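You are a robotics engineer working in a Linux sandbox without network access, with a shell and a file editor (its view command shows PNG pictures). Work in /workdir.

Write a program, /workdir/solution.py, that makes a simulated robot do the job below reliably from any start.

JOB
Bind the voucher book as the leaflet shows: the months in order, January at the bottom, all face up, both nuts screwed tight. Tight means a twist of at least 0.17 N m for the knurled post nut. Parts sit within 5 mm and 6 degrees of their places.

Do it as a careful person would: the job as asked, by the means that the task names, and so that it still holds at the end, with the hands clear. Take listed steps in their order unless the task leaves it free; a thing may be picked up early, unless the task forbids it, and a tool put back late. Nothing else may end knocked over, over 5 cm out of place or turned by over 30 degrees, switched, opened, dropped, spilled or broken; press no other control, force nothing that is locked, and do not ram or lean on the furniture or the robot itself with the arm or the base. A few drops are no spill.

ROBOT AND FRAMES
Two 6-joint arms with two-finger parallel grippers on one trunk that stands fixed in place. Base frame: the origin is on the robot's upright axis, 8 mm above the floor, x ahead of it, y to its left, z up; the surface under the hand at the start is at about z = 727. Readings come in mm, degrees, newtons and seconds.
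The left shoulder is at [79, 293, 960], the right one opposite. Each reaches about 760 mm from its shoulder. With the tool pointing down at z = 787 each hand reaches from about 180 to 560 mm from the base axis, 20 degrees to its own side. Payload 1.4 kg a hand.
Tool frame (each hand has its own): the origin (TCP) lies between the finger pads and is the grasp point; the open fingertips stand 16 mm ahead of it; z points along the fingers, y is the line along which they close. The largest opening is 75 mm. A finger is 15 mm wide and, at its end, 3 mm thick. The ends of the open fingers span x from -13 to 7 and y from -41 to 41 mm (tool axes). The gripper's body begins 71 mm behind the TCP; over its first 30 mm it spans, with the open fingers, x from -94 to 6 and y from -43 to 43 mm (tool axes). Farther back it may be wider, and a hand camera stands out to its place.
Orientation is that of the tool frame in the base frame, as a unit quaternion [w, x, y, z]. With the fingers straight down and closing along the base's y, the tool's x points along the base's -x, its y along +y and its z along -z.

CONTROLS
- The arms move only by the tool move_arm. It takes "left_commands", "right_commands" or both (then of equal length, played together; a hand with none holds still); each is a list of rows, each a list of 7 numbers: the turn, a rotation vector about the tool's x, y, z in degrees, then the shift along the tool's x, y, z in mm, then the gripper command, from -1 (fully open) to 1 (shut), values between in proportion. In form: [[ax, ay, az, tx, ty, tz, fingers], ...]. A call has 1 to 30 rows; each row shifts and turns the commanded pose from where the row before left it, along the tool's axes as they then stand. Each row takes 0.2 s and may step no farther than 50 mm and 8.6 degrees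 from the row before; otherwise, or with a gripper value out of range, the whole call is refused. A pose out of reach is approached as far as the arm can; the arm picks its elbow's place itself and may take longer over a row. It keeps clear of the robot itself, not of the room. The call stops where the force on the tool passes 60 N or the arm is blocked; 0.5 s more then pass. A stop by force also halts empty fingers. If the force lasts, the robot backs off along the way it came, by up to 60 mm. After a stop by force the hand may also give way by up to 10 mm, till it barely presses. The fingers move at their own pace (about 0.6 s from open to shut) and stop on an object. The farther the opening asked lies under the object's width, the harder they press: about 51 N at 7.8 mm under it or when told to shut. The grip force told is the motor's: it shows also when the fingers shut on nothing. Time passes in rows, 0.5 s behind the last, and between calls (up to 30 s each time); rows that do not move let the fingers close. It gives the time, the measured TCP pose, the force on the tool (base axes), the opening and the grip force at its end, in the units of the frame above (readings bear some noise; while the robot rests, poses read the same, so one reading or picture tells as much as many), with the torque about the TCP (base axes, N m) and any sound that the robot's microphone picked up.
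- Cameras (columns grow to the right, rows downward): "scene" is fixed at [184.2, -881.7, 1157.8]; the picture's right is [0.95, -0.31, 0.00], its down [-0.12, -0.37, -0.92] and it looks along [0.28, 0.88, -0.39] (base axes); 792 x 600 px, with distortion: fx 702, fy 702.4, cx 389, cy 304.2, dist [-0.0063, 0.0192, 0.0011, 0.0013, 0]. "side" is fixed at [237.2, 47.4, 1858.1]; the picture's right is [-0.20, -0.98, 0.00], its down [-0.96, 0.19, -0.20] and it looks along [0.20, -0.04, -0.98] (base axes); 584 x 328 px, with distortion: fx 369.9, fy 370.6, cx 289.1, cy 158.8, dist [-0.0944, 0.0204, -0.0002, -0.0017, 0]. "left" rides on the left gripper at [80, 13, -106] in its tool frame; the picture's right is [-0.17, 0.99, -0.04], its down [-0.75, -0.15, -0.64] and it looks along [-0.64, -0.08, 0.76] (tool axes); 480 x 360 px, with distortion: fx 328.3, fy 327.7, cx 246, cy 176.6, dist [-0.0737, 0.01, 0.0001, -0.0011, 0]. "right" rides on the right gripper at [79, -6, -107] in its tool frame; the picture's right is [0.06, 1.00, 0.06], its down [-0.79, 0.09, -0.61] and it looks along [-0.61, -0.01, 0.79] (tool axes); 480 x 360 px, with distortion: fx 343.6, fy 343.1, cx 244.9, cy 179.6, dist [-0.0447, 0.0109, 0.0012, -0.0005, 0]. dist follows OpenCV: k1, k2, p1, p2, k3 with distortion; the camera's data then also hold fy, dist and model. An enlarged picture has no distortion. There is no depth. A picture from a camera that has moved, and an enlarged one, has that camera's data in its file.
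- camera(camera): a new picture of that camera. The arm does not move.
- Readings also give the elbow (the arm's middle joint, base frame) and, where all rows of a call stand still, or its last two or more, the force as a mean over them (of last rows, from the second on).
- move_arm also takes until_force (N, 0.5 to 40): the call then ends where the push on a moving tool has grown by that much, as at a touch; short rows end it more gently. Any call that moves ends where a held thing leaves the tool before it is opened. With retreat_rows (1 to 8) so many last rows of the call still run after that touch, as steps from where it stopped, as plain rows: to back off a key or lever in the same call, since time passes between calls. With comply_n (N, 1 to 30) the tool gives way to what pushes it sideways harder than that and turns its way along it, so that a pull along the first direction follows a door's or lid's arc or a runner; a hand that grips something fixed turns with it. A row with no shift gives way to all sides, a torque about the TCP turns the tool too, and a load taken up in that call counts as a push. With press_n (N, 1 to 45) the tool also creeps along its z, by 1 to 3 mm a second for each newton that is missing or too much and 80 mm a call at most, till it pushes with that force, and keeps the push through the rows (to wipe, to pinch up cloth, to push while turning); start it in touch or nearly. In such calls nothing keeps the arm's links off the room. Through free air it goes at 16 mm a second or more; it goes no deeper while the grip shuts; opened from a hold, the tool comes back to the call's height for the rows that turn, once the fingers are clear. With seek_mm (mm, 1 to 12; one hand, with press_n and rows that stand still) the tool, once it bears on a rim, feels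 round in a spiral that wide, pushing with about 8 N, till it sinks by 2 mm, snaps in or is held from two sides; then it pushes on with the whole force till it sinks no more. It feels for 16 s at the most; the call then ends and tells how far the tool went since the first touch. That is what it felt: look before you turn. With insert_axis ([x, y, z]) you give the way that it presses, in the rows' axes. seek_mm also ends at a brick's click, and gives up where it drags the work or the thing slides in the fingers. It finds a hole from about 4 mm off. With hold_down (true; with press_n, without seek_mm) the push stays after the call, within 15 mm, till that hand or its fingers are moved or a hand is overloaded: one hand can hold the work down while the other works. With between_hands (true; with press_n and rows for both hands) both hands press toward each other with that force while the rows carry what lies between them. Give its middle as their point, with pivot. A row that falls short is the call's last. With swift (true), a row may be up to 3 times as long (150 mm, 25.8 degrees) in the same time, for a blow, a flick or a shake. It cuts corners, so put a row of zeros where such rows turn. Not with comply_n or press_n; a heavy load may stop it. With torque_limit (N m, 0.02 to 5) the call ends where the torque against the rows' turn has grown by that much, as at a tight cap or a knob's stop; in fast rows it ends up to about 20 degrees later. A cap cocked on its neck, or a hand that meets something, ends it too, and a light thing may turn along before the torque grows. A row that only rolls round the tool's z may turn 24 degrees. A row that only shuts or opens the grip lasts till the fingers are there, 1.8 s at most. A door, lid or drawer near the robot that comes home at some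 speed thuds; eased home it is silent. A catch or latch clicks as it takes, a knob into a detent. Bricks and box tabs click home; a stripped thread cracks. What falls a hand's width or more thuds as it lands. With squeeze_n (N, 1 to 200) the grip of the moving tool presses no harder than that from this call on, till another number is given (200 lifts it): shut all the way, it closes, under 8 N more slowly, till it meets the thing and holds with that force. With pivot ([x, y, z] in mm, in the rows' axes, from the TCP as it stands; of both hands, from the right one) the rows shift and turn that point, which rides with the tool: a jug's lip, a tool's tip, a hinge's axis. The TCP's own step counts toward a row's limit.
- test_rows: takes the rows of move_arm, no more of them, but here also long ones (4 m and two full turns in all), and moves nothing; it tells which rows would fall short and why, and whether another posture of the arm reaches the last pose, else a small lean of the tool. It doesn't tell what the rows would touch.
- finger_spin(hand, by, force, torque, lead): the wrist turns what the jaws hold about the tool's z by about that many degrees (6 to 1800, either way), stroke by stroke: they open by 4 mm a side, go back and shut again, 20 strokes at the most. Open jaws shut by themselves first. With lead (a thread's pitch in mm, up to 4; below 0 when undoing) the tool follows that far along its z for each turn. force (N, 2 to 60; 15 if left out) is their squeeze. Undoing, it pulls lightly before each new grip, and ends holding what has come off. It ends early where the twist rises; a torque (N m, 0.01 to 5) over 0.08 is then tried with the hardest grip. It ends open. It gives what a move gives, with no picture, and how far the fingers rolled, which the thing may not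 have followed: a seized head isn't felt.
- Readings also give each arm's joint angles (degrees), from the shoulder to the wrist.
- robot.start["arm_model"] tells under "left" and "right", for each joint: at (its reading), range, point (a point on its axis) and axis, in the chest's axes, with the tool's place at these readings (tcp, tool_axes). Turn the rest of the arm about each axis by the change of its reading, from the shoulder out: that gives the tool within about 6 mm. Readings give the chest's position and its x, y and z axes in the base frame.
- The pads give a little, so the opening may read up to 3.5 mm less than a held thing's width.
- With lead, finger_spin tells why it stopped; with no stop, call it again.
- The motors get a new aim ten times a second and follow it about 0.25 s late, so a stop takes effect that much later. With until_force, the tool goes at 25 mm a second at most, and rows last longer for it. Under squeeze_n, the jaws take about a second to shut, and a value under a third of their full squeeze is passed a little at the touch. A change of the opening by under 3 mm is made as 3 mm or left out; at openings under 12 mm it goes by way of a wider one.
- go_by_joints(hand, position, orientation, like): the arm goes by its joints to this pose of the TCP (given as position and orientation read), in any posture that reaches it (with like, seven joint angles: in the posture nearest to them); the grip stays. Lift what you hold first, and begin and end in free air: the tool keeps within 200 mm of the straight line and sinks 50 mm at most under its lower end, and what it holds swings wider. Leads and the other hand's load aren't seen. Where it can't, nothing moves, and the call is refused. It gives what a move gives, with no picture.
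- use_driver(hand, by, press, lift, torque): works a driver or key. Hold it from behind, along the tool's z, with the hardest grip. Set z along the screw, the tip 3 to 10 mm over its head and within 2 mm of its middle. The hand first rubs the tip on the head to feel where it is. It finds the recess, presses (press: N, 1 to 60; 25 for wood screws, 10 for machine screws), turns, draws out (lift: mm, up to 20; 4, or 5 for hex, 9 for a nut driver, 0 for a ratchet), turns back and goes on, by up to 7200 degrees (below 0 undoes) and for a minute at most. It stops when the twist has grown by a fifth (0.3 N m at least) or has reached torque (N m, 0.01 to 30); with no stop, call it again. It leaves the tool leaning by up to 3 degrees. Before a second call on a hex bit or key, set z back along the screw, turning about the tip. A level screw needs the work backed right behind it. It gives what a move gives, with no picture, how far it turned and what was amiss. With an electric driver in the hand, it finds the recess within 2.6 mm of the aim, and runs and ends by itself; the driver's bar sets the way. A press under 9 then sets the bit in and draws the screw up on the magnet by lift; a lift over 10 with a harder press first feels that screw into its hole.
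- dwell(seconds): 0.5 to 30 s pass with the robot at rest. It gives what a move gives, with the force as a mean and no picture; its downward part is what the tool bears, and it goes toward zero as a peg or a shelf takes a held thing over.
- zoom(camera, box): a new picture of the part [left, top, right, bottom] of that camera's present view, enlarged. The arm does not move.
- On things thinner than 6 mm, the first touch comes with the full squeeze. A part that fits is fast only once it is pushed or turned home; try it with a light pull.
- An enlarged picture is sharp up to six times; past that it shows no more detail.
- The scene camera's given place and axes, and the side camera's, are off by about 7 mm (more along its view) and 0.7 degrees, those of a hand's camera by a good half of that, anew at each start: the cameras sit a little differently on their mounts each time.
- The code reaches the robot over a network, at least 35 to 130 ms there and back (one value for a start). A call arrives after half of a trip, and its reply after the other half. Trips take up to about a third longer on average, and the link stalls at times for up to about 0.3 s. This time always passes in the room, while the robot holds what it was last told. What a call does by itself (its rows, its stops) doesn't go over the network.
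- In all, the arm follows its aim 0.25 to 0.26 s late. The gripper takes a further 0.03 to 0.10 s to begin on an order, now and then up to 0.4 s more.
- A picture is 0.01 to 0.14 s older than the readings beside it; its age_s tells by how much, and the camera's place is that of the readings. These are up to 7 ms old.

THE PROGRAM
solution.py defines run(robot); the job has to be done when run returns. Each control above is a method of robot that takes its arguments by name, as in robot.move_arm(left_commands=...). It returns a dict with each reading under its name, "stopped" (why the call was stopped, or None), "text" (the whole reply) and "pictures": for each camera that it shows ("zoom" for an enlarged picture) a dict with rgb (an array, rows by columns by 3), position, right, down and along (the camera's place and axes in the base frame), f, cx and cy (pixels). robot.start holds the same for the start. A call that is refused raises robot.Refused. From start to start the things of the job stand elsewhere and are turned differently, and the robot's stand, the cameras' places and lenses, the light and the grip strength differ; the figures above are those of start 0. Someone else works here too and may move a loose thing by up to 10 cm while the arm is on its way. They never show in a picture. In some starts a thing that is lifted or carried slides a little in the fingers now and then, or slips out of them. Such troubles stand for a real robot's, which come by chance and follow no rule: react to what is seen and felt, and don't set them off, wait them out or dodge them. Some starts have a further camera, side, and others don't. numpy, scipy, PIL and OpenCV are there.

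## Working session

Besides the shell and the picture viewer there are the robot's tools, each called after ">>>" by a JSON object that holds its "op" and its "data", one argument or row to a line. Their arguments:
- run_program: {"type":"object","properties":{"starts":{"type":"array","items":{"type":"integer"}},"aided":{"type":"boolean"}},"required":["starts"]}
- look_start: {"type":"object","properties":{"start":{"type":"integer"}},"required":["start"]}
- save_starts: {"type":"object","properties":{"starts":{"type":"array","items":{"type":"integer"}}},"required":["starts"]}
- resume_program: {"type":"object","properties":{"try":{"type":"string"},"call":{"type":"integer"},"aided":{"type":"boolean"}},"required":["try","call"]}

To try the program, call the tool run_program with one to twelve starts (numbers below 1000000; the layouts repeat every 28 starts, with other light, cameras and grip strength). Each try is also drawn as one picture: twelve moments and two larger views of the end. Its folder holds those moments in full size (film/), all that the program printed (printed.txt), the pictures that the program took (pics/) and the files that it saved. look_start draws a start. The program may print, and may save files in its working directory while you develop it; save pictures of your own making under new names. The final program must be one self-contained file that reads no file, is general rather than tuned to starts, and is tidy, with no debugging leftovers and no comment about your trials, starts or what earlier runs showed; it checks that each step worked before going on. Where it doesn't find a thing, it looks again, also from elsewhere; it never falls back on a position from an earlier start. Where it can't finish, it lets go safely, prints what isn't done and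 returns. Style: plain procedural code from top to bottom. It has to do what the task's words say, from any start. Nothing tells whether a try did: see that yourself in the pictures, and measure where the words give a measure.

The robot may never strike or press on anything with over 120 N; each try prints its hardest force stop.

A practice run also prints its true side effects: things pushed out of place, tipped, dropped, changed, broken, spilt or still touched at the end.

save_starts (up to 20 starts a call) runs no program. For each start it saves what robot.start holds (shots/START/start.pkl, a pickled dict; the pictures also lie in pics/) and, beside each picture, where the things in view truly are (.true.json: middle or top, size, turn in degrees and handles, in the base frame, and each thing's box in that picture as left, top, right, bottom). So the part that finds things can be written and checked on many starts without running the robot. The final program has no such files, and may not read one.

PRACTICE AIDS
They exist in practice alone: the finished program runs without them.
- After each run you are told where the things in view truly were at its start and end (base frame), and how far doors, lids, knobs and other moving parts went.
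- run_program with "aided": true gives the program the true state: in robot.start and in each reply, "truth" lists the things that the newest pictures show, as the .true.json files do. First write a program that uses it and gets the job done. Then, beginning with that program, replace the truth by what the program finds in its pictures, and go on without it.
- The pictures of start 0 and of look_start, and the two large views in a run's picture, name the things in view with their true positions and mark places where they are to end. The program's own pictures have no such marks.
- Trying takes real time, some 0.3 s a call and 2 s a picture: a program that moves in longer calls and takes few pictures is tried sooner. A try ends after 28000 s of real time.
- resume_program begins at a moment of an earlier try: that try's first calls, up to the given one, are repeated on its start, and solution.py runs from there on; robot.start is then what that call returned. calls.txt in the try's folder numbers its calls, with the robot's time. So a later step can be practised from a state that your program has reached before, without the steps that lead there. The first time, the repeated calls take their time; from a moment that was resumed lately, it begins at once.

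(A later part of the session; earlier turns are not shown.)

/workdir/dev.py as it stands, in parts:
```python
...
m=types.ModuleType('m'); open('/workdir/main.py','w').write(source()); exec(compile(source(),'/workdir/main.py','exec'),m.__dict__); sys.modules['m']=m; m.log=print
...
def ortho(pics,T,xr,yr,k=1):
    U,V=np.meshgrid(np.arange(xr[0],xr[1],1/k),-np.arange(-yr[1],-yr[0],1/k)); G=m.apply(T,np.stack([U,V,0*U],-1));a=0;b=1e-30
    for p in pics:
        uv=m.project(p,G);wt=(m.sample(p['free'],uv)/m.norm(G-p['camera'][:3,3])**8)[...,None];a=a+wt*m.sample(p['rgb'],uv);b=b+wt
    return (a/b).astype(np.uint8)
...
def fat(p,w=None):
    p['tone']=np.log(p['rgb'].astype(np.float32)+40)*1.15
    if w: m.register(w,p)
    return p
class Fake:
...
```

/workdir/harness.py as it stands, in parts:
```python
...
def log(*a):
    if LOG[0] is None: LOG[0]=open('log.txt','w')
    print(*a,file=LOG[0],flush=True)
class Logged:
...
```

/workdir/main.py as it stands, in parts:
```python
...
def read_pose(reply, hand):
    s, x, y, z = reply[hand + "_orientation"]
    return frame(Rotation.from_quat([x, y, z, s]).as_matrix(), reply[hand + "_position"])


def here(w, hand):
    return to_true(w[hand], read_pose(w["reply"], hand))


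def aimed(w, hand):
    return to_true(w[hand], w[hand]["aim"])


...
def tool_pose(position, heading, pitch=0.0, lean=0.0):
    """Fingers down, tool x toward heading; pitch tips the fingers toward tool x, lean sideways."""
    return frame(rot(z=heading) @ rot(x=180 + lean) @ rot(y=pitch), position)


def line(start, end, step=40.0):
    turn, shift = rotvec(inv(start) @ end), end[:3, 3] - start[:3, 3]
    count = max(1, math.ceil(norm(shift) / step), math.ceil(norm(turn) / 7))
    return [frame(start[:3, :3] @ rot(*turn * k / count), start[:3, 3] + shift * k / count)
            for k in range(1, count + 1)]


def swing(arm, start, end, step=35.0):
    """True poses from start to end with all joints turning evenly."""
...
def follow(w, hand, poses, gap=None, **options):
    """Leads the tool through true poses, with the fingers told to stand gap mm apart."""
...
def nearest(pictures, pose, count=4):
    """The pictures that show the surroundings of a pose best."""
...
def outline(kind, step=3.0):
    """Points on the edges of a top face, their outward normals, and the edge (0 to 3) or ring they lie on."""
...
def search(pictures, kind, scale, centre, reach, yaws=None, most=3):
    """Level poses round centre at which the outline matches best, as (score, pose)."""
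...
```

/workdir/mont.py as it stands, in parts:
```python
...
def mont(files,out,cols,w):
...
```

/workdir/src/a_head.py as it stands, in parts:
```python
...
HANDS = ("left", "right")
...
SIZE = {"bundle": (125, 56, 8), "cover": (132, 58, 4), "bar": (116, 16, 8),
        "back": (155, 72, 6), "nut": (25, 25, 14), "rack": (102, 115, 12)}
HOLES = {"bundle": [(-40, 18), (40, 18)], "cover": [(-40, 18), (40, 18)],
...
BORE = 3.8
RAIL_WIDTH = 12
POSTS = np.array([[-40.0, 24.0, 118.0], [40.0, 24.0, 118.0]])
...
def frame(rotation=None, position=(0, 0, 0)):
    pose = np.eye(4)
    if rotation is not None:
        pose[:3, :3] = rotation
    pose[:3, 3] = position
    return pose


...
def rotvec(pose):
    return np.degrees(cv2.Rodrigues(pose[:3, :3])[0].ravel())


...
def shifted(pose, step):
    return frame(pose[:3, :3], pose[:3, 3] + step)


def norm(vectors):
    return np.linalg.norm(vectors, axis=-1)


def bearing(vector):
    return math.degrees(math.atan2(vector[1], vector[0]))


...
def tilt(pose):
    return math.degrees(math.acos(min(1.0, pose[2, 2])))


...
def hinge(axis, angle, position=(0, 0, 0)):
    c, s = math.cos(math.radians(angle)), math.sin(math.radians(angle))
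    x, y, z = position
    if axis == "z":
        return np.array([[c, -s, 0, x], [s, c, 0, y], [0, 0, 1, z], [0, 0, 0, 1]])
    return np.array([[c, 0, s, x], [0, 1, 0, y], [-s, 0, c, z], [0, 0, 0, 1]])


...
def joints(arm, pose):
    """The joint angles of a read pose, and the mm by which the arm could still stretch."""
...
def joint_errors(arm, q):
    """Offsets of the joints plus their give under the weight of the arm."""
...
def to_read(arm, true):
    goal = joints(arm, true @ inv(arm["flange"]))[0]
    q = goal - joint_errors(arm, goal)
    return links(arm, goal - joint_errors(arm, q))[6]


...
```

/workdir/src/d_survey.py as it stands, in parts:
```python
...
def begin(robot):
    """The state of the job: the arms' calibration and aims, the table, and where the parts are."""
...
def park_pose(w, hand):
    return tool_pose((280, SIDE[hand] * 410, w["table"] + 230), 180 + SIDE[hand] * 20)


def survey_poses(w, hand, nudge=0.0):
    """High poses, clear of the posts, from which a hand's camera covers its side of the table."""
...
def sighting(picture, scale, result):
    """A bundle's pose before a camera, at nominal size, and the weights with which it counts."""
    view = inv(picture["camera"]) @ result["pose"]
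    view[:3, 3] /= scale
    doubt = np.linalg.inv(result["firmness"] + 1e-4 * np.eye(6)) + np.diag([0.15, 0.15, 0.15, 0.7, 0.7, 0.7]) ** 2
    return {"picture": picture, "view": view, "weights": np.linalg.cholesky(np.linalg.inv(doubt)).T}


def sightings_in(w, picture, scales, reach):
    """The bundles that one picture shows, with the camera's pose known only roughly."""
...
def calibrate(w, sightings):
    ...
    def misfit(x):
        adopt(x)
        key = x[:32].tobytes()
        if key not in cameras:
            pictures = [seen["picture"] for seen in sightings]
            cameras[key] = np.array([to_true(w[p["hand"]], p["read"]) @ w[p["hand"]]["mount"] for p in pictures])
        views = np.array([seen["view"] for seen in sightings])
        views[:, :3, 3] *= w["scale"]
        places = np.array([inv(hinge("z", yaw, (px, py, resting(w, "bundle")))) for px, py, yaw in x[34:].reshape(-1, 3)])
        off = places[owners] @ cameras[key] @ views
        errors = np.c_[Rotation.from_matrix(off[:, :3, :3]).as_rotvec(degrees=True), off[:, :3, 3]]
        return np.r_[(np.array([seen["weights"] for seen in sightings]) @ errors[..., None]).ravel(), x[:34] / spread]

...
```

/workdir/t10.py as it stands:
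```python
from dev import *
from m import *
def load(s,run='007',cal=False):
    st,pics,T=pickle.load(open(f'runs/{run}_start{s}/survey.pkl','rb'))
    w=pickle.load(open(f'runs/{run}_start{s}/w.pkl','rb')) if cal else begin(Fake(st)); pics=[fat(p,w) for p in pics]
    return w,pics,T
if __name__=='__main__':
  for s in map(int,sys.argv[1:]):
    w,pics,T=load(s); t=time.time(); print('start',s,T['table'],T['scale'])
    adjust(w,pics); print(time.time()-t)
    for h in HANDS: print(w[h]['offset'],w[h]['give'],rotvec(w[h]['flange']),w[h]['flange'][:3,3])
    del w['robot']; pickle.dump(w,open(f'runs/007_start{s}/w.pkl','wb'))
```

```bash
cd /workdir && cat > t13.py <<'E'
from t10 import *
import m as M
for s in map(int,sys.argv[1:]):
    w,pics,T=load(s,cal=True)
    last={}
    for k,p in enumerate(pics):
        h=p['hand'];q=joints(w[h],p['read'])[0];p['dir']=np.sign(q-last.get(h,joints(w[h],park_pose(w,h))[0]));last[h]=q;p['k']=k;p['q']=q
        a=dict(w[h],offset=0,give=1);p['tq']=joint_errors(a,q)
    S=[x for p in pics for x in sightings_in(w,p,[w['scale']],210)]
    own=[min(range(12),key=lambda n:norm(T[MONTHS[n]][:2,3]-(x['picture']['camera']@frame(None,x['view'][:3,3]*w['scale']))[:2,3])) for x in S]
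    W=np.array([x['weights'] for x in S]);V=np.array([x['view'] for x in S]);K=[x['picture']['k'] for x in S]
    groups=dict(off=[2]*6,give=[0,.1,.1,1,1,0],fl=[1,1,1,1,1,1],lash=[.3]*6,glash=[0,0,0,1,1,0],base=[1,1,0,3,3,3],mt=[8]*3,twist=[.5]*4,ln=[3]*3)
    for use in (['off','give','fl'],['lash'],['glash'],['base'],['mt'],['twist'],['ln'],list(groups)):
        sp=np.concatenate([np.array(v)*(k in use+['off','give','fl']) for k,v in groups.items()]*2);idx=np.nonzero(sp)[0];n=len(idx);cache={}
        def un(x):
            f=np.zeros(len(sp));f[idx]=x[:n];o={}
            for h,part in zip(HANDS,f.reshape(2,-1)): o[h]=dict(zip(groups,np.split(part,np.cumsum([len(v) for v in groups.values()])[:-1])))
            return o
        def cam(p,a):
            q=p['q']+a['off']+a['give']*p['tq']+a['lash']*p['dir']+a['glash']*np.tanh(p['tq']/.05);t=[frame(rot(x=v)) for v in a['twist']];l=a['ln']
            X=frame(rot(*a['base'][:3]),w[p['hand']]['base']+a['base'][3:])@hinge('z',q[0])@t[0]@hinge('y',-q[1],(20,0,0))@t[1]@hinge('y',q[2],(UPPER_ARM+l[0],0,0))@t[2]@hinge('y',q[3],(FOREARM+l[1],0,0))@t[3]@hinge('z',q[4],(WRIST_LINK+l[2],0,0))@hinge('y',90)@hinge('z',q[5])@hinge('z',0,-WRIST)
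            return X@frame(rot(*a['fl'][:3]),a['fl'][3:]+a['mt'])@w[p['hand']]['mount']
        def f(x):
            key=x[:n].tobytes()
            if key not in cache: o=un(x);cache[key]=np.array([cam(p,o[p['hand']]) for p in pics])
            v=V.copy();v[:,:3,3]*=x[n+1]/100
            pl=np.array([inv(hinge('z',c,(a,b,x[n]+8))) for a,b,c in x[n+2:].reshape(-1,3)])
            off=pl[own]@cache[key][K]@v
            e=np.c_[Rotation.from_matrix(off[:,:3,:3]).as_rotvec(degrees=True),off[:,:3,3]]
            return np.r_[(W@e[...,None]).ravel(),x[:n]/sp[idx],(x-x0)[n:]/1e3]
        x0=np.r_[np.zeros(n),w['table'],w['scale']*100,np.ravel([[*T[k][:2,3],bearing(T[k][:3,0])] for k in MONTHS])]
        r=least_squares(f,x0,max_nfev=8);r=least_squares(f,r.x,loss='cauchy',f_scale=3,max_nfev=20)
        o=un(r.x);print(s,use[-1] if len(use)<4 else 'all',len(S),round(r.cost),r.x[n:n+2]-[T['table'],T['scale']*100],*[o[h][use[0]] for h in HANDS])
    for h in HANDS: print(' '.join(f'{k}{v}' for k,v in o[h].items()))
E
export OMP_NUM_THREADS=1; python3 t13.py 0 4 > o1.txt 2>&1 & python3 t13.py 7 12 > o2.txt 2>&1; wait; cat o1.txt o2.txt | sed 's/  */ /g'
```

```text
0 fl 56 885 [55.43 -5.51] [-1.02 8.87 2.03 7.5 0.41 -1.56] [ 3.42 13.73 3.33 2.84 -0.65 3.21]
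0 lash 56 1345 [106.12 -10.31] [ 0.21 -0.37 -0.23 -0.62 -0.06 -0.17] [ 0.02 -0.59 -0.45 0.17 0.43 0.22]
0 glash 56 758 [25.44 -3.16] [0. 0. 0. 0.65 0.27 0. ] [ 0. 0. 0. -0.13 1.02 0. ]
0 base 56 848 [67.24 -5.97] [ 0.42 -0.2 0. -47.73 -22.71 5.11] [ -0.65 -0.51 0. -70.4 12.87 4.45]
0 mt 56 667 [ 5.06 -0.08] [ 0.3 -1.73 -6.99] [-1.55 1.67 -4.77]
0 twist 56 998 [37.84 -3.23] [ 1.42 0.27 -0.82 -0.16] [-2.04 0.64 1.04 0.95]
0 ln 56 670 [23.63 -4.3 ] [ -6.57 -13.57 -9.36] [-11.19 -13.6 -17.48]
0 all 56 483 [145.25 -54.49] [-0.25 2.52 1.52 4.27 0.57 -0.86] [ 0.43 1.15 0.73 -0.5 -0.26 2.05]
off[-0.25 2.52 1.52 4.27 0.57 -0.86] give[ 0. 0.07 -0. -0.42 0.25 0. ] fl[-0.11 -1.03 -0.3 -0.21 -0.21 -0.01] lash[-0.11 0.02 0. -0.07 -0. -0.01] glash[0. 0. 0. 0.65 0.16 0. ] base[ 0.2 -0.91 0. 1.33 -164.46 8.34] mt[-69.29 -8.5 -33.12] twist[ 0.06 -0.13 -0.11 0.16] ln[-142.43 -142.11 -46.86]
off[ 0.43 1.15 0.73 -0.5 -0.26 2.05] give[ 0. 0. 0. -0.74 1.02 0. ] fl[ 0.51 -0.71 0.5 -0.14 0.07 -0.13] lash[-0.06 0.04 -0.02 -0.06 0.02 -0. ] glash[ 0. 0. 0. -0.13 0.46 0. ] base[ -0.05 -0.94 0. -6.94 159.36 8.18] mt[-69.73 3.69 -28.45] twist[-0.13 0.06 0.25 -0.14] ln[-144.1 -144.24 -54.25]
4 fl 73 365 [-4.85 -0.31] [-1.44 0.63 1.45 -3.63 -0.63 -1.18] [-1.51 1.44 1.1 -0.23 -0.98 3.02]
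4 lash 73 975 [20.27 -4.89] [ 0.02 -0.1 -0.21 -0.05 0.63 -0.09] [ 0.01 -0.18 -0.4 -0.24 -0.26 -0.13]
4 glash 73 378 [ 3.49 -0.93] [ 0. 0. 0. -0.6 0.94 0. ] [0. 0. 0. 0.19 0.38 0. ]
4 base 73 1462 [22.08 -9.89] [ -1.05 -3.7 0. 48.51 -53.87 48.55] [ -0.61 0.24 0. -17.64 10.06 -35.12]
4 mt 73 1115 [42.28 -5.24] [ 2.82 -0.19 -58.45] [ -4.37 0.72 -21.42]
4 twist 73 1181 [31.26 -6.76] [ 7.94 -0.85 -4.22 -5.18] [-1.96 -0.93 2.48 0.05]
4 ln 73 918 [61.26 -4.24] [ 0.27 -16.92 -62.53] [ 1.64 -14.54 -37.36]
4 all 73 1028 [257.91 -80.34] [ 3.61 -8.37 35.82 -31.88 -1.03 3.04] [ 8.82 11.64 -62.21 64.51 -0. 2.49]
off[ 3.61 -8.37 35.82 -31.88 -1.03 3.04] give[ 0. -1.95 -0.05 14.15 0.03 0. ] fl[-0.49 1.7 -3.35 1.87 -0.65 0.18] lash[-0.04 -0.03 0.28 0.49 1.6 0.04] glash[0. 0. 0. 0.78 2.09 0. ] base[ 1.89 -3.39 0. -6.37 -237.38 8.55] mt[-102.81 -5.75 -54.08] twist[ 0.12 0.18 -0.84 -5.11] ln[-187.15 -233.3 -89.06]
off[ 8.82 11.64 -62.21 64.51 -0. 2.49] give[ 0. -0.07 0.04 0.37 0.08 0. ] fl[-0.38 -0.69 0.83 0.12 0.12 -0.25] lash[-0.12 -0.25 -0.37 -0.3 -0.43 0.01] glash[ 0. 0. 0. 10.6 -0.42 0. ] base[ -0.23 -0.39 0. 3.01 271.96 7.08] mt[-114.83 6.04 -46.78] twist[-0.67 0.08 -0.48 0.76] ln[-211.51 -206.87 -80.31]
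7 fl 54 605 [36.49 -5.58] [-7.14 10.42 4.36 -0.06 -0.02 1.75] [ 1.76 13.62 10.1 -7.13 1.25 -0.29]
7 lash 54 555 [33.37 -5.81] [-0.13 -0.12 -0.06 0. -0.01 0.02] [-0.08 -0.24 -0.1 0. 0.03 0.07]
7 glash 54 463 [ 4.12 -2.05] [ 0. 0. 0. -0.38 0.18 0. ] [ 0. 0. 0. -0.57 0.93 0. ]
7 base 54 574 [37.1 -5.15] [ -0.31 -0.06 0. -9.41 -31.57 1.71] [ -0.57 -0.74 0. -11.72 28.11 5.14]
7 mt 54 636 [51.3 -7.38] [ -6.63 0.69 -16. ] [ -6.54 0.23 -22.93]
7 twist 54 383 [-8.62 -0.16] [ 0.06 -0.28 0.02 0.88] [-0.09 1.06 -0.66 -0.81]
7 ln 54 439 [ 2.87 -3.94] [-10.2 -8.39 -0.65] [ -8.55 -10.5 0.16]
7 all 54 456 [ 50.01 -25.89] [-3.21 3.13 3.38 -2.35 0.63 1.06] [-1.69 3.22 3.54 -6.95 1.35 -0.18]
off[-3.21 3.13 3.38 -2.35 0.63 1.06] give[0. 0.24 0.03 1.29 0.38 0. ] fl[ 0.12 -0.64 0.32 -0.33 -0.17 0.06] lash[-0.13 0.03 0.01 0.06 -0.02 -0.08] glash[ 0. 0. 0. -0.29 -0.29 0. ] base[ -0.61 -1.74 0. 4.23 -87.78 -0.9 ] mt[-32.45 -4.46 -27.06] twist[ 0.36 -0.51 0. 0.65] ln[-65.55 -53.52 0.48]
off[-1.69 3.22 3.54 -6.95 1.35 -0.18] give[ 0. 0.22 0.08 -0.43 -0.88 0. ] fl[-0.56 -0.35 -0.05 -0.27 0.06 -0.03] lash[-0.05 -0.01 0.06 -0.04 -0.07 -0.01] glash[ 0. 0. 0. -0.71 0.32 0. ] base[-0.15 -0.84 0. -3.38 79.9 3.22] mt[-35.47 2.29 -18.26] twist[-0.22 0.9 -0.39 -0.75] ln[-71.47 -67.98 -11.41]
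12 fl 55 369 [ 6.97 -0.14] [-2.55 0.31 -0.25 -0.46 0.63 -0.51] [-0.34 3.55 2.16 1.5 -3.57 -1.2 ]
12 lash 55 1556 [25.47 -6.79] [-0.15 -0.26 -0.1 -0.11 -0.36 -0.22] [ 0.6 -0.23 -1.98 -1.7 -0.13 -0.04]
12 glash 55 516 [8.55 0.16] [ 0. 0. 0. 0.09 -0.24 0. ] [0. 0. 0. 0.49 0.1 0. ]
12 base 55 1632 [ 62.59 -11.77] [ -2.83 -13.53 0. 11.47 -34.54 14.1 ] [ 0.26 -2.75 0. 7.75 33. -5.17]
12 mt 55 661 [24.13 -1.03] [ -0.79 -1.35 -23.74] [-3.66 2.61 9.95]
12 twist 55 1563 [19.05 -3.53] [-0.19 -0.09 0.48 1.71] [-5.16 0.32 0.88 -1.7 ]
12 ln 55 504 [33.9 -2.04] [ 6.54 -9.52 -8.41] [ 4.92 -17.61 -2.07]
12 all 55 1592 [339.38 -84.51] [ 0.56 -26.18 -57.69 52.17 0.33 -6.05] [ 3.06 21.96 -46.04 48.33 10.94 -2.59]
off[ 0.56 -26.18 -57.69 52.17 0.33 -6.05] give[ 0. -3.1 0.02 18.54 -14.07 0. ] fl[ 0.16 0.06 2.62 -0.15 0.22 2.63] lash[-0.28 -0.31 -4.65 -1.25 2.17 -0.45] glash[ 0. 0. 0. 12.16 2.25 0. ] base[ 1.54 -16.73 0. 6.69 -202.19 1.06] mt[-99.92 -6.01 -68.96] twist[ 0.77 -0.3 -0.02 -0.31] ln[-106.2 -212.39 -46.01]
off[ 3.06 21.96 -46.04 48.33 10.94 -2.59] give[ 0. -0.02 -0.06 18.22 -0.27 0. ] fl[-1.48 0.55 -1.14 0.29 -0.07 -1.6 ] lash[-0.5 -1.3 -4.38 -3.59 -0.75 -0.01] glash[ 0. 0. 0. 13.65 -0.11 0. ] base[ -0.86 -1.01 0. -5.92 198.43 1.04] mt[-114.67 12.46 -21.04] twist[-13.49 -0.34 0.45 1.07] ln[-128.7 -139.97 -64.89]
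```

```bash
cd /workdir && sed -i "s/r=least_squares(f,x0,max_nfev=8);/x0[:n]=np.concatenate([np.r_[w[h]['offset'],w[h]['give'],rotvec(w[h]['flange']),w[h]['flange'][:3,3],np.zeros(len(sp)\/\/2-18)] for h in HANDS])[idx];r=least_squares(f,x0,loss='soft_l1',f_scale=3,x_scale=np.r_[sp[idx],np.full(38,5)],max_nfev=20);/; s/off\[:,:3,3\]\]/off[:,:3,3]*100\/x[n+1]]/; s/loss='cauchy',/loss='cauchy',x_scale=np.r_[sp[idx],np.full(38,5)],/" t13.py && cat >> t13.py <<'E'
    e=norm(f(r.x)[:6*len(S)].reshape(-1,6));print([(K[i],MONTHS[own[i]][:3],int(e[i])) for i in np.argsort(-e)[:10]])
E
export OMP_NUM_THREADS=1; python3 t13.py 0 > o1.txt 2>&1 & python3 t13.py 7 > o2.txt 2>&1; wait; cat o1.txt o2.txt | sed 's/  */ /g'
```

```text
0 fl 56 466 [-0.27 -0.29] [ 1.64 1.32 2.31 2.23 0.83 -1.08] [ 2.36 1.99 1.61 -2.36 -0.47 2.5 ]
0 lash 56 426 [-0.17 0.12] [-0.1 -0.11 0.05 -0.04 0.02 0.04] [-0.08 -0.07 -0. -0.02 0.1 0.06]
0 glash 56 462 [-0.65 -0.31] [0. 0. 0. 0.42 0.01 0. ] [ 0. 0. 0. -0.5 0.4 0. ]
0 base 56 431 [-3.51 0.28] [ 0.16 -0.72 0. 0.76 1.65 -0.36] [-0.1 -0.83 0. -0.76 -1.65 0.36]
0 mt 56 462 [ 1.61 -0.36] [-0.21 -0.98 -3.29] [-1.76 1.64 0.07]
0 twist 56 459 [-1.98 -0.06] [-0.12 0.51 -0.04 0.12] [-0.07 -0.28 -0.37 -0.34]
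0 ln 56 459 [-2.8 -0.48] [-4.06 0.5 -3.78] [-2.75 -1.26 -1.66]
0 all 56 403 [-1.63 0.33] [ 1.53 -0.12 0.53 2.43 0.9 -0.92] [ 2.25 -0.77 0.44 -2.23 -0.34 2.13]
off[ 1.53 -0.12 0.53 2.43 0.9 -0.92] give[ 0. 0.05 -0.03 0.14 -0.05 0. ] fl[-0.09 -0.9 -0.21 -0.01 -0.02 -0.02] lash[-0.1 -0.06 0.02 -0.08 0.04 0.04] glash[0. 0. 0. 0.55 0.1 0. ] base[ 0.08 -0.63 0. 0.74 0.66 -0.59] mt[-0.38 -0.99 -1.39] twist[-0.39 0.2 0.07 0.18] ln[-1.87 0.81 1.33]
off[ 2.25 -0.77 0.44 -2.23 -0.34 2.13] give[0. 0.01 0.01 0.25 0.54 0. ] fl[ 0.46 -0.73 0.46 -0.01 0.03 -0.01] lash[-0.06 0. -0.03 -0.03 0.09 0.05] glash[ 0. 0. 0. -0.52 0.17 0. ] base[-0.07 -0.95 0. -0.74 -0.66 0.59] mt[-0.94 1.84 -0.51] twist[ 0.27 -0.02 -0.14 -0.31] ln[ 0. -0.16 -1.77]
[(23, 'Dec', 192), (7, 'Dec', 178), (5, 'Dec', 176), (5, 'Jan', 11), (24, 'Apr', 6), (11, 'Aug', 2), (16, 'Jun', 2), (23, 'Jan', 2), (2, 'Aug', 2), (15, 'Nov', 2)]
7 fl 54 311 [-3.74 -0.28] [ 1.29 1.22 2.17 -3.18 0.26 2.25] [ 1.37 4.27 3.62 -6.93 1.1 -0.5 ]
7 lash 54 284 [-4.89 -0.06] [-0.1 0.01 0.04 -0.01 0. -0.01] [-0.1 -0.05 0.08 -0.01 0.04 -0.01]
7 glash 54 300 [-3.89 -0.43] [ 0. 0. 0. -0.49 0.37 0. ] [ 0. 0. 0. -0.73 0.88 0. ]
7 base 54 289 [-4.97 -0.13] [-0.11 -0.36 0. 0.49 -0.4 -0.65] [-0.38 -0.55 0. -0.49 0.39 0.65]
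7 mt 54 308 [-1.77 -0.49] [-1.45 1.4 -1.98] [-1.92 0.67 0.12]
7 twist 54 281 [-7.57 0.1 ] [ 0.08 -0.29 0.08 0.88] [-0.3 1.04 -0.49 -0.72]
7 ln 54 309 [-5.34 -0.28] [-2.02 0. 0.45] [ 0.67 -0.24 1.45]
7 all 54 240 [-12.69 -0.13] [ 1.59 0.37 1.69 -2.93 0.31 1.38] [ 0.4 2.41 2.77 -7.26 1.41 -0.17]
off[ 1.59 0.37 1.69 -2.93 0.31 1.38] give[ 0. 0.06 -0.02 0.56 0.51 0. ] fl[ 0.03 0.32 0.32 -0.02 0.01 0.01] lash[-0.07 0.02 0.06 -0.01 -0.03 -0.06] glash[ 0. 0. 0. -0.56 0.29 0. ] base[-0.09 -0.35 0. 0.41 -0.18 -0.28] mt[-1.48 0.53 0.64] twist[ 0.31 -0.29 -0.1 0.46] ln[-2.99 1.15 2.16]
off[ 0.4 2.41 2.77 -7.26 1.41 -0.17] give[ 0. 0.23 0.11 -0.84 -1.34 0. ] fl[-0.49 -0.02 -0.06 -0.01 0.02 0.01] lash[-0.04 -0.02 0.06 0.01 -0.09 -0. ] glash[ 0. 0. 0. -0.65 0.76 0. ] base[ 0.02 -0.8 0. -0.41 0.18 0.28] mt[-0.82 1.55 0.54] twist[-0.42 1.08 -0.48 -0.76] ln[-1.82 3.32 0.79]
[(22, 'Aug', 196), (2, 'Feb', 10), (14, 'Feb', 9), (15, 'Feb', 8), (1, 'Feb', 7), (28, 'Jan', 6), (28, 'Dec', 4), (28, 'May', 3), (16, 'Jun', 3), (1, 'Jun', 2)]
```

```bash
cd /workdir && sed -i 's/as_rotvec(degrees=True), off\[:, :3, 3\]\]/as_rotvec(degrees=True), off[:, :3, 3] \/ w["scale"]]/; s/np.diag(\[0.15, 0.15, 0.15, 0.7, 0.7, 0.7\])/np.diag([0.3, 0.3, 0.15, 0.7, 0.7, 0.7])/' src/d_survey.py && cat > t12.py <<'E'
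from t10 import *
ims=[]
for s in (0,4,7,12):
    w,pics,T=load(s,cal=True);sc=w['scale']
    for kind,z in (('back',6),('cover',16),('bar',20),('rack',12)):
        c=np.r_[T[kind if kind!='rack' else 'cover'][:2,3],w['table']+z*sc]
        f=search(pics,kind,sc,c,60);P=f[0][1];n=nearest(pics,P);r=fit(n,kind,sc,P,3,3);P=r['pose']
        print(s,kind,[round(a,2) for a,_ in f],round(r['score'],2),r['groups'],round((P[2,3]-w['table'])/sc,1),round(tilt(P),1))
        S=P@np.diag([sc,sc,1,1]);im=ortho(n[-2:],S,(-90,90),(-70,70) if kind=='rack' else (-50,50),3).copy()
        for x,y,_ in outline(kind)[0]: cv2.circle(im,(int((x+90)*3),int(im.shape[0]/2-y*3)),1,(0,255,0),-1)
        ims.append(im)
mont(ims,'v/a.jpg',4,450)
E
python3 t12.py
```

```text
0 back [0.78, 0.36, 0.22] 0.88 [0.6  1.   0.87 0.96 0.   0.  ] 8.3 1.7
0 cover [0.59, 0.38, 0.2] 0.87 [0.9  0.69 0.8  0.99 0.9  0.84] 16.1 1.3
0 bar [0.46, 0.31, 0.3] 0.81 [0.99 0.58 0.84 0.77 0.84 0.79] 19.7 4.9
0 rack [0.36] 0.67 [0.55 0.82 0.6  0.55 0.   0.  ] 15.5 1.6
4 back [0.78, 0.33, 0.28] 0.79 [0.99 1.   0.73 0.64 0.   0.  ] 5.8 0.9
4 cover [0.6, 0.22, 0.21] 0.85 [0.76 0.84 0.96 0.8  0.82 0.79] 17.7 1.6
4 bar [0.5, 0.4, 0.32] 0.8 [0.6  0.81 0.71 0.91 0.81 0.77] 22.9 1.8
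4 rack [0.32, 0.26] 0.57 [0.45 0.67 0.56 0.68 0.   0.  ] 8.0 4.9
7 back [0.76, 0.27, 0.25] 0.71 [0.76 0.93 0.84 0.45 0.   0.  ] 5.8 1.5
7 cover [0.56, 0.33, 0.23] 0.9 [0.93 0.77 0.97 0.99 0.67 0.8 ] 11.8 1.1
7 bar [0.35, 0.3, 0.29] 0.8 [0.43 0.86 0.88 0.85 0.81 0.54] 20.9 2.6
7 rack [0.34] 0.59 [0.43 0.79 0.75 0.23 0.   0.  ] 10.8 3.0
12 back [0.85, 0.31, 0.22] 0.91 [1.   0.66 0.94 0.94 0.   0.  ] 3.6 0.5
12 cover [0.61, 0.26, 0.22] 0.88 [1.   0.99 0.76 0.95 0.86 0.82] 14.0 0.6
12 bar [0.57, 0.35, 0.33] 0.98 [0.97 0.99 0.95 0.99 1.   0.98] 16.7 2.2
12 rack [0.43] 0.55 [0.58 0.5  0.93 0.56 0.   0.  ] 13.9 1.4
```

View /workdir/v/a.jpg

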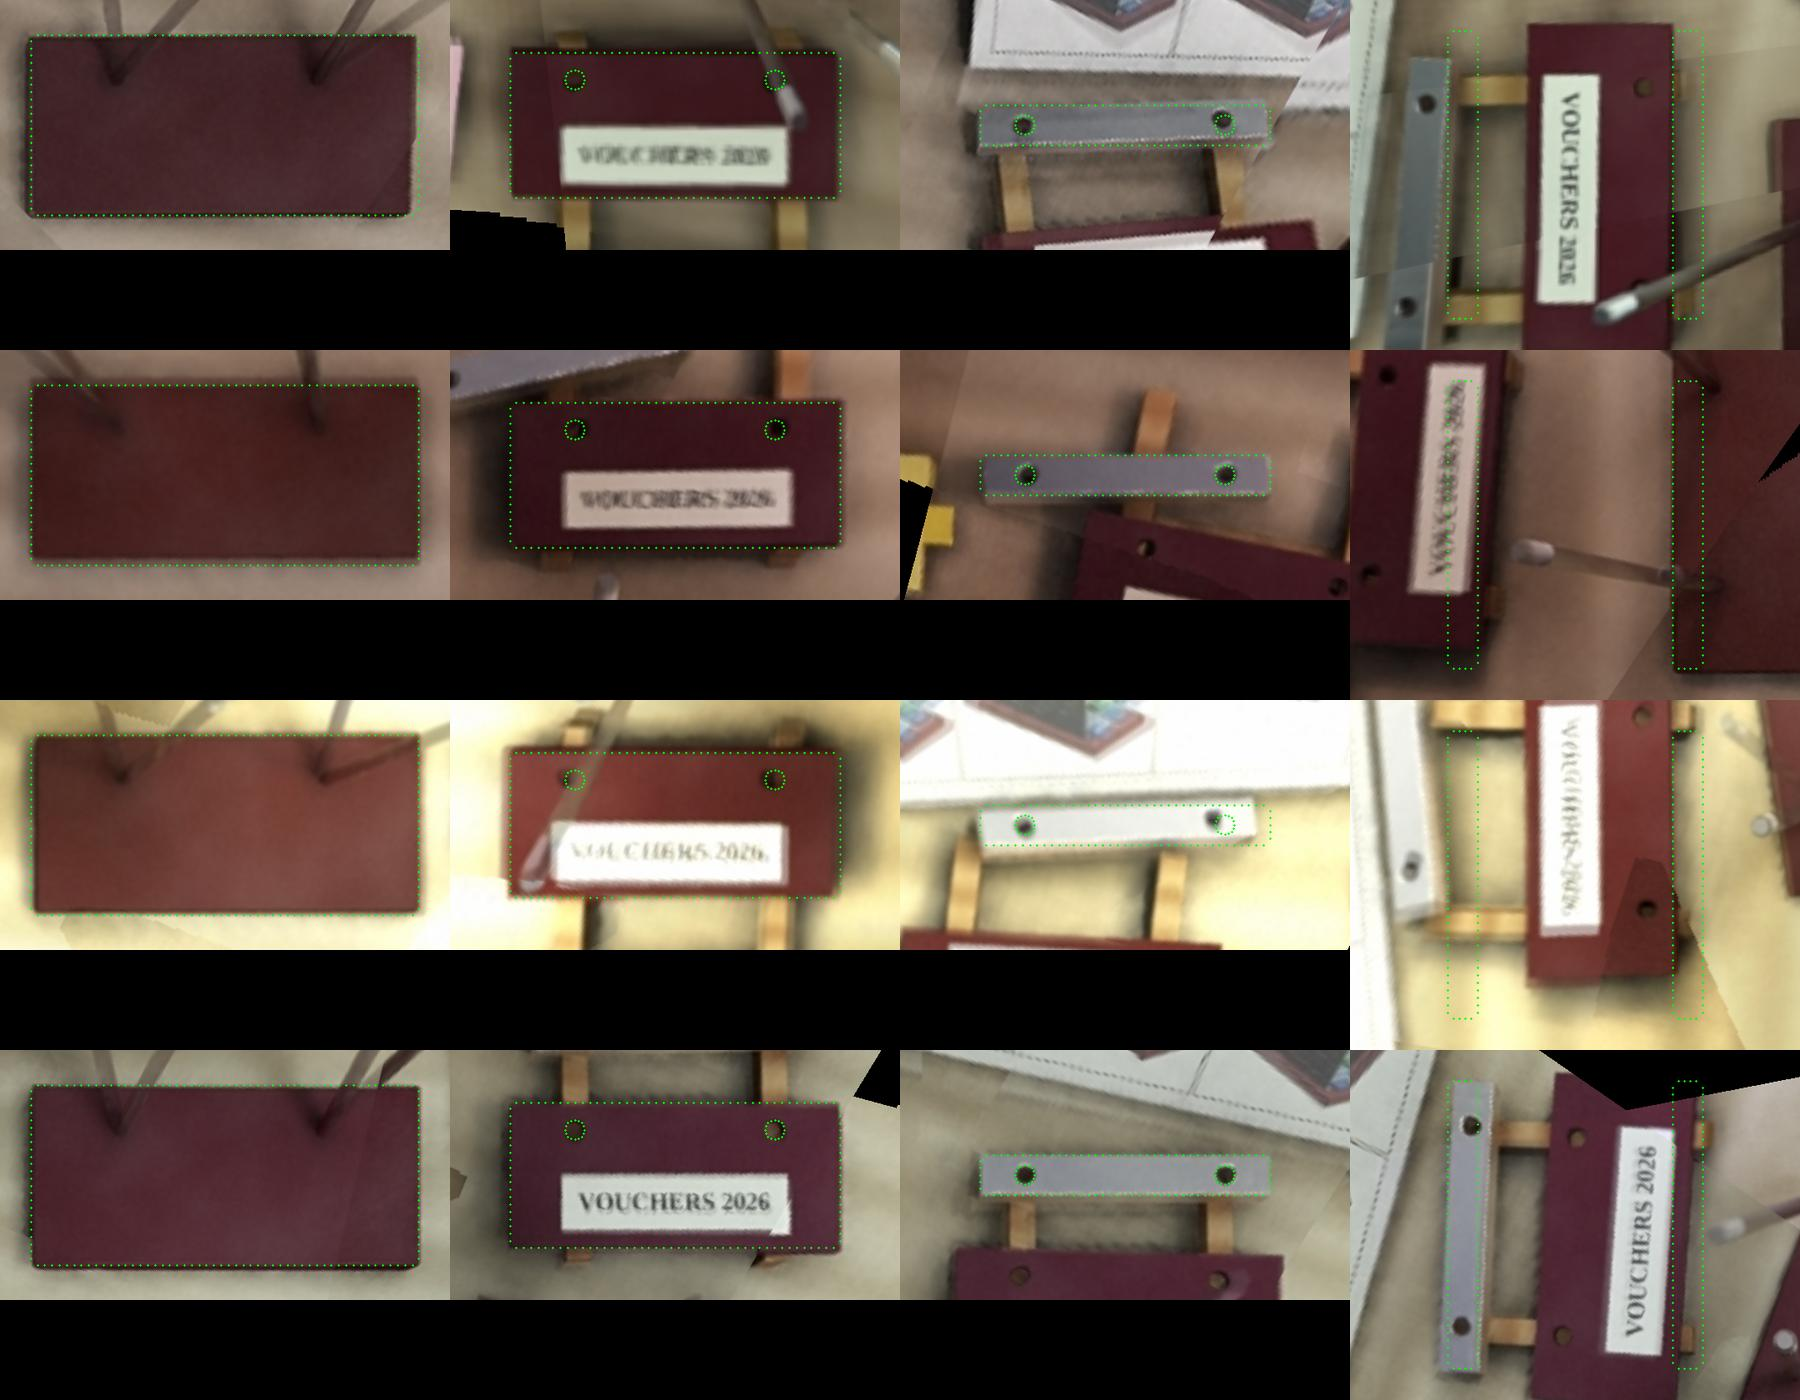

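```bash
cd /workdir && sed -i 's/POSTS = np.array(.*/POSTS = np.array([[-40.0, 18.0, 118.0], [40.0, 18.0, 118.0]])/; s/RAIL_WIDTH = 12/RAIL_WIDTH = 10/; s/"rack": (102, 115, 12)/"rack": (92, 115, 12)/' src/a_head.py && cat > t14.py <<'E'
from t10 import *
for s in (0,4,7,12):
    w,pics,T=load(s)
    for h in HANDS:
        P=[park_pose(w,h)]+survey_poses(w,h);own=[p for p in pics if p['hand']==h]
        Q=np.array([joints(w[h],to_read(w[h],p))[0] for p in P]);R=np.array([joints(w[h],p['read'])[0] for p in own])
        D=np.diff(Q,axis=0);E=R-Q[1:];TQ=np.array([joint_errors(dict(w[h],offset=0,give=1),q) for q in R]);o=[]
        for j in range(6):
            k=abs(D[:,j])>2;A=np.c_[np.sign(D[k,j]),np.ones(k.sum())];c=np.linalg.lstsq(A,E[k,j],rcond=None)[0];o.append('%5.2f %5.2f (%.2f)'%(*c,np.std(E[k,j]-A@c)))
        print(s,h[0],' | '.join(o))
E
python3 t14.py
```

```text
0 l -0.00 -0.01 (0.15) | -0.13  0.08 (0.41) |  0.11  0.52 (0.69) | -0.08 -0.32 (0.45) | -0.30  0.02 (0.18) | -0.18  0.04 (0.19)
0 r -0.02  0.16 (0.16) | -0.13 -0.13 (0.48) | -0.16  0.24 (0.57) | -0.09 -0.16 (0.49) | -0.29 -0.05 (0.14) | -0.28  0.17 (0.20)
4 l -0.02  0.04 (0.17) | -0.17 -0.16 (0.40) | -0.12 -0.08 (0.85) | -0.08  0.04 (0.59) | -0.38 -0.05 (0.12) | -0.31  0.09 (0.20)
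4 r -0.08  0.08 (0.22) | -0.34  0.00 (0.43) | -0.41  0.16 (0.88) | -0.15 -0.35 (0.57) | -0.34 -0.10 (0.15) | -0.38  0.00 (0.29)
7 l -0.09  0.01 (0.11) | -0.04 -0.06 (0.32) |  0.02  0.11 (0.64) | -0.19 -0.17 (0.42) | -0.30  0.08 (0.15) | -0.21  0.11 (0.14)
7 r -0.04  0.01 (0.15) | -0.19  0.02 (0.33) |  0.03  0.01 (0.74) | -0.21 -0.07 (0.40) | -0.40  0.06 (0.14) | -0.25 -0.10 (0.19)
12 l -0.08 -0.01 (0.14) | -0.17  0.05 (0.25) | -0.24  0.24 (0.47) | -0.36 -0.07 (0.36) | -0.31  0.08 (0.16) | -0.29  0.02 (0.16)
12 r -0.06  0.14 (0.13) | -0.27 -0.09 (0.24) | -0.26 -0.03 (0.29) | -0.11  0.01 (0.23) | -0.27  0.03 (0.19) | -0.25  0.13 (0.20)
```

```bash
cd /workdir && cat >> harness.py <<'E'
def after_survey(robot,s):
    import t10
    w,pics,T=None,None,None
    st,pics,T=pickle.load(open(f'/workdir/runs/007_start{s}/survey.pkl','rb'))
    w=pickle.load(open(f'/workdir/runs/007_start{s}/w.pkl','rb')); w0=m.begin(Fake(st))
    for h in m.HANDS: w[h]['aim']=m.to_read(w0[h],m.park_pose(w0,h))
    w['robot']=Logged(robot,72); w['reply']=robot.start
    return w,[fat(p,w) for p in pics],T
E
cat > solution.py <<'E'
import sys; sys.path.insert(0,'/workdir')
from harness import *
from m import *
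def run(robot):
    w,pics,T=after_survey(robot,0);h='left';a=w[h]
    P0=tool_pose((370,25,w['table']+150),-90,25)
    follow(w,h,swing(a,aimed(w,h),P0)+[P0])
    def go(d,n=1,**k):
        follow(w,h,[shifted(P0,d)]*n,**k);H=here(w,h)
        log('R',np.array(d),H[:3,3]-P0[:3,3],rotvec(H@inv(P0)),joints(a,read_pose(w['reply'],h))[0]-joints(a,a['aim'])[0],w['reply']['left_wrist_force'])
    for ax in (0,1,2):
        for v in (0,1,2,3,2,1,0,-1,0):
            go(np.eye(3)[ax]*v)
    for d in ((-25,0,0),(0,0,0),(0,0,-10),(0,0,-20),(0,0,-40),(0,0,-80),(0,0,-110)): go(d)
    P0=tool_pose((310,120,w['table']+14.5),-90,25)
    follow(w,h,line(aimed(w,h),shifted(P0,40*UP)))
    for z in (10,6,4,2,0,-2,-4,-6,-8,-4,0,4,20): go((0,0,z),2)
    go((0,0,-15),until_force=5)
    for i in range(2):
        r=w['robot'].move_arm(left_commands=[[0,0,0,0,0,0,-1]]*2)
    r=w['robot'].move_arm(left_commands=[[0,0,0,0,0,-20,-1]])
E
```

```text
(no output)
```

>>> {"op": "resume_program", "data": {
  "try": "007_start0",
  "call": 72,
  "aided": true
}}

```text
start 0: the program ran to its end; ended at 154 s after 53 calls; force stops 0; side effects: none; picture: runs/008_start0/film.png
truly, at the start (base frame, mm): voucher book back middle [532.0, 39.0, 789.0], turned -81.0 degrees; january receipt bundle middle [549.0, -152.0, 731.0], turned -89.0 degrees; february receipt bundle middle [784.0, 309.0, 731.0], turned -117.0 degrees; march receipt bundle middle [374.0, -357.0, 731.0], turned -118.0 degrees; april receipt bundle middle [525.0, 247.0, 731.0], turned -89.0 degrees; may receipt bundle middle [635.0, -344.0, 731.0], turned -99.0 degrees; june receipt bundle middle [460.0, 419.0, 731.0], turned -87.0 degrees; july receipt bundle middle [333.0, -126.0, 731.0], turned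 -65.0 degrees; august receipt bundle middle [661.0, 198.0, 731.0], turned -92.0 degrees; september receipt bundle middle [392.0, 225.0, 731.0], turned -82.0 degrees; october receipt bundle middle [515.0, -381.0, 731.0], turned -122.0 degrees; november receipt bundle middle [652.0, 400.0, 731.0], turned -86.0 degrees; december receipt bundle middle [656.0, -147.0, 731.0], turned -88.0 degrees; voucher book cover middle [644.0, 3.0, 741.0], turned 98.0 degrees; clamp bar middle [711.0, 19.0, 743.0], turned -85.0 degrees; knurled post nut middle [400.0, 37.0, 734.0], turned -120.0 degrees
truly, at the end (base frame, mm): voucher book back middle [532.0, 39.0, 789.0], turned -81.0 degrees; january receipt bundle middle [549.0, -152.0, 731.0], turned -89.0 degrees; february receipt bundle middle [784.0, 309.0, 731.0], turned -117.0 degrees; march receipt bundle middle [374.0, -357.0, 731.0], turned -118.0 degrees; april receipt bundle middle [525.0, 247.0, 731.0], turned -89.0 degrees; may receipt bundle middle [635.0, -344.0, 731.0], turned -99.0 degrees; june receipt bundle middle [460.0, 419.0, 731.0], turned -87.0 degrees; july receipt bundle middle [333.0, -126.0, 731.0], turned -65.0 degrees; august receipt bundle middle [661.0, 198.0, 731.0], turned -92.0 degrees; september receipt bundle middle [392.0, 225.0, 731.0], turned -82.0 degrees; october receipt bundle middle [515.0, -381.0, 731.0], turned -122.0 degrees; november receipt bundle middle [652.0, 400.0, 731.0], turned -86.0 degrees; december receipt bundle middle [656.0, -147.0, 731.0], turned -88.0 degrees; voucher book cover middle [644.0, 3.0, 741.0], turned 98.0 degrees; clamp bar middle [711.0, 19.0, 743.0], turned -85.0 degrees; knurled post nut middle [400.0, 37.0, 734.0], turned -120.0 degrees
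```

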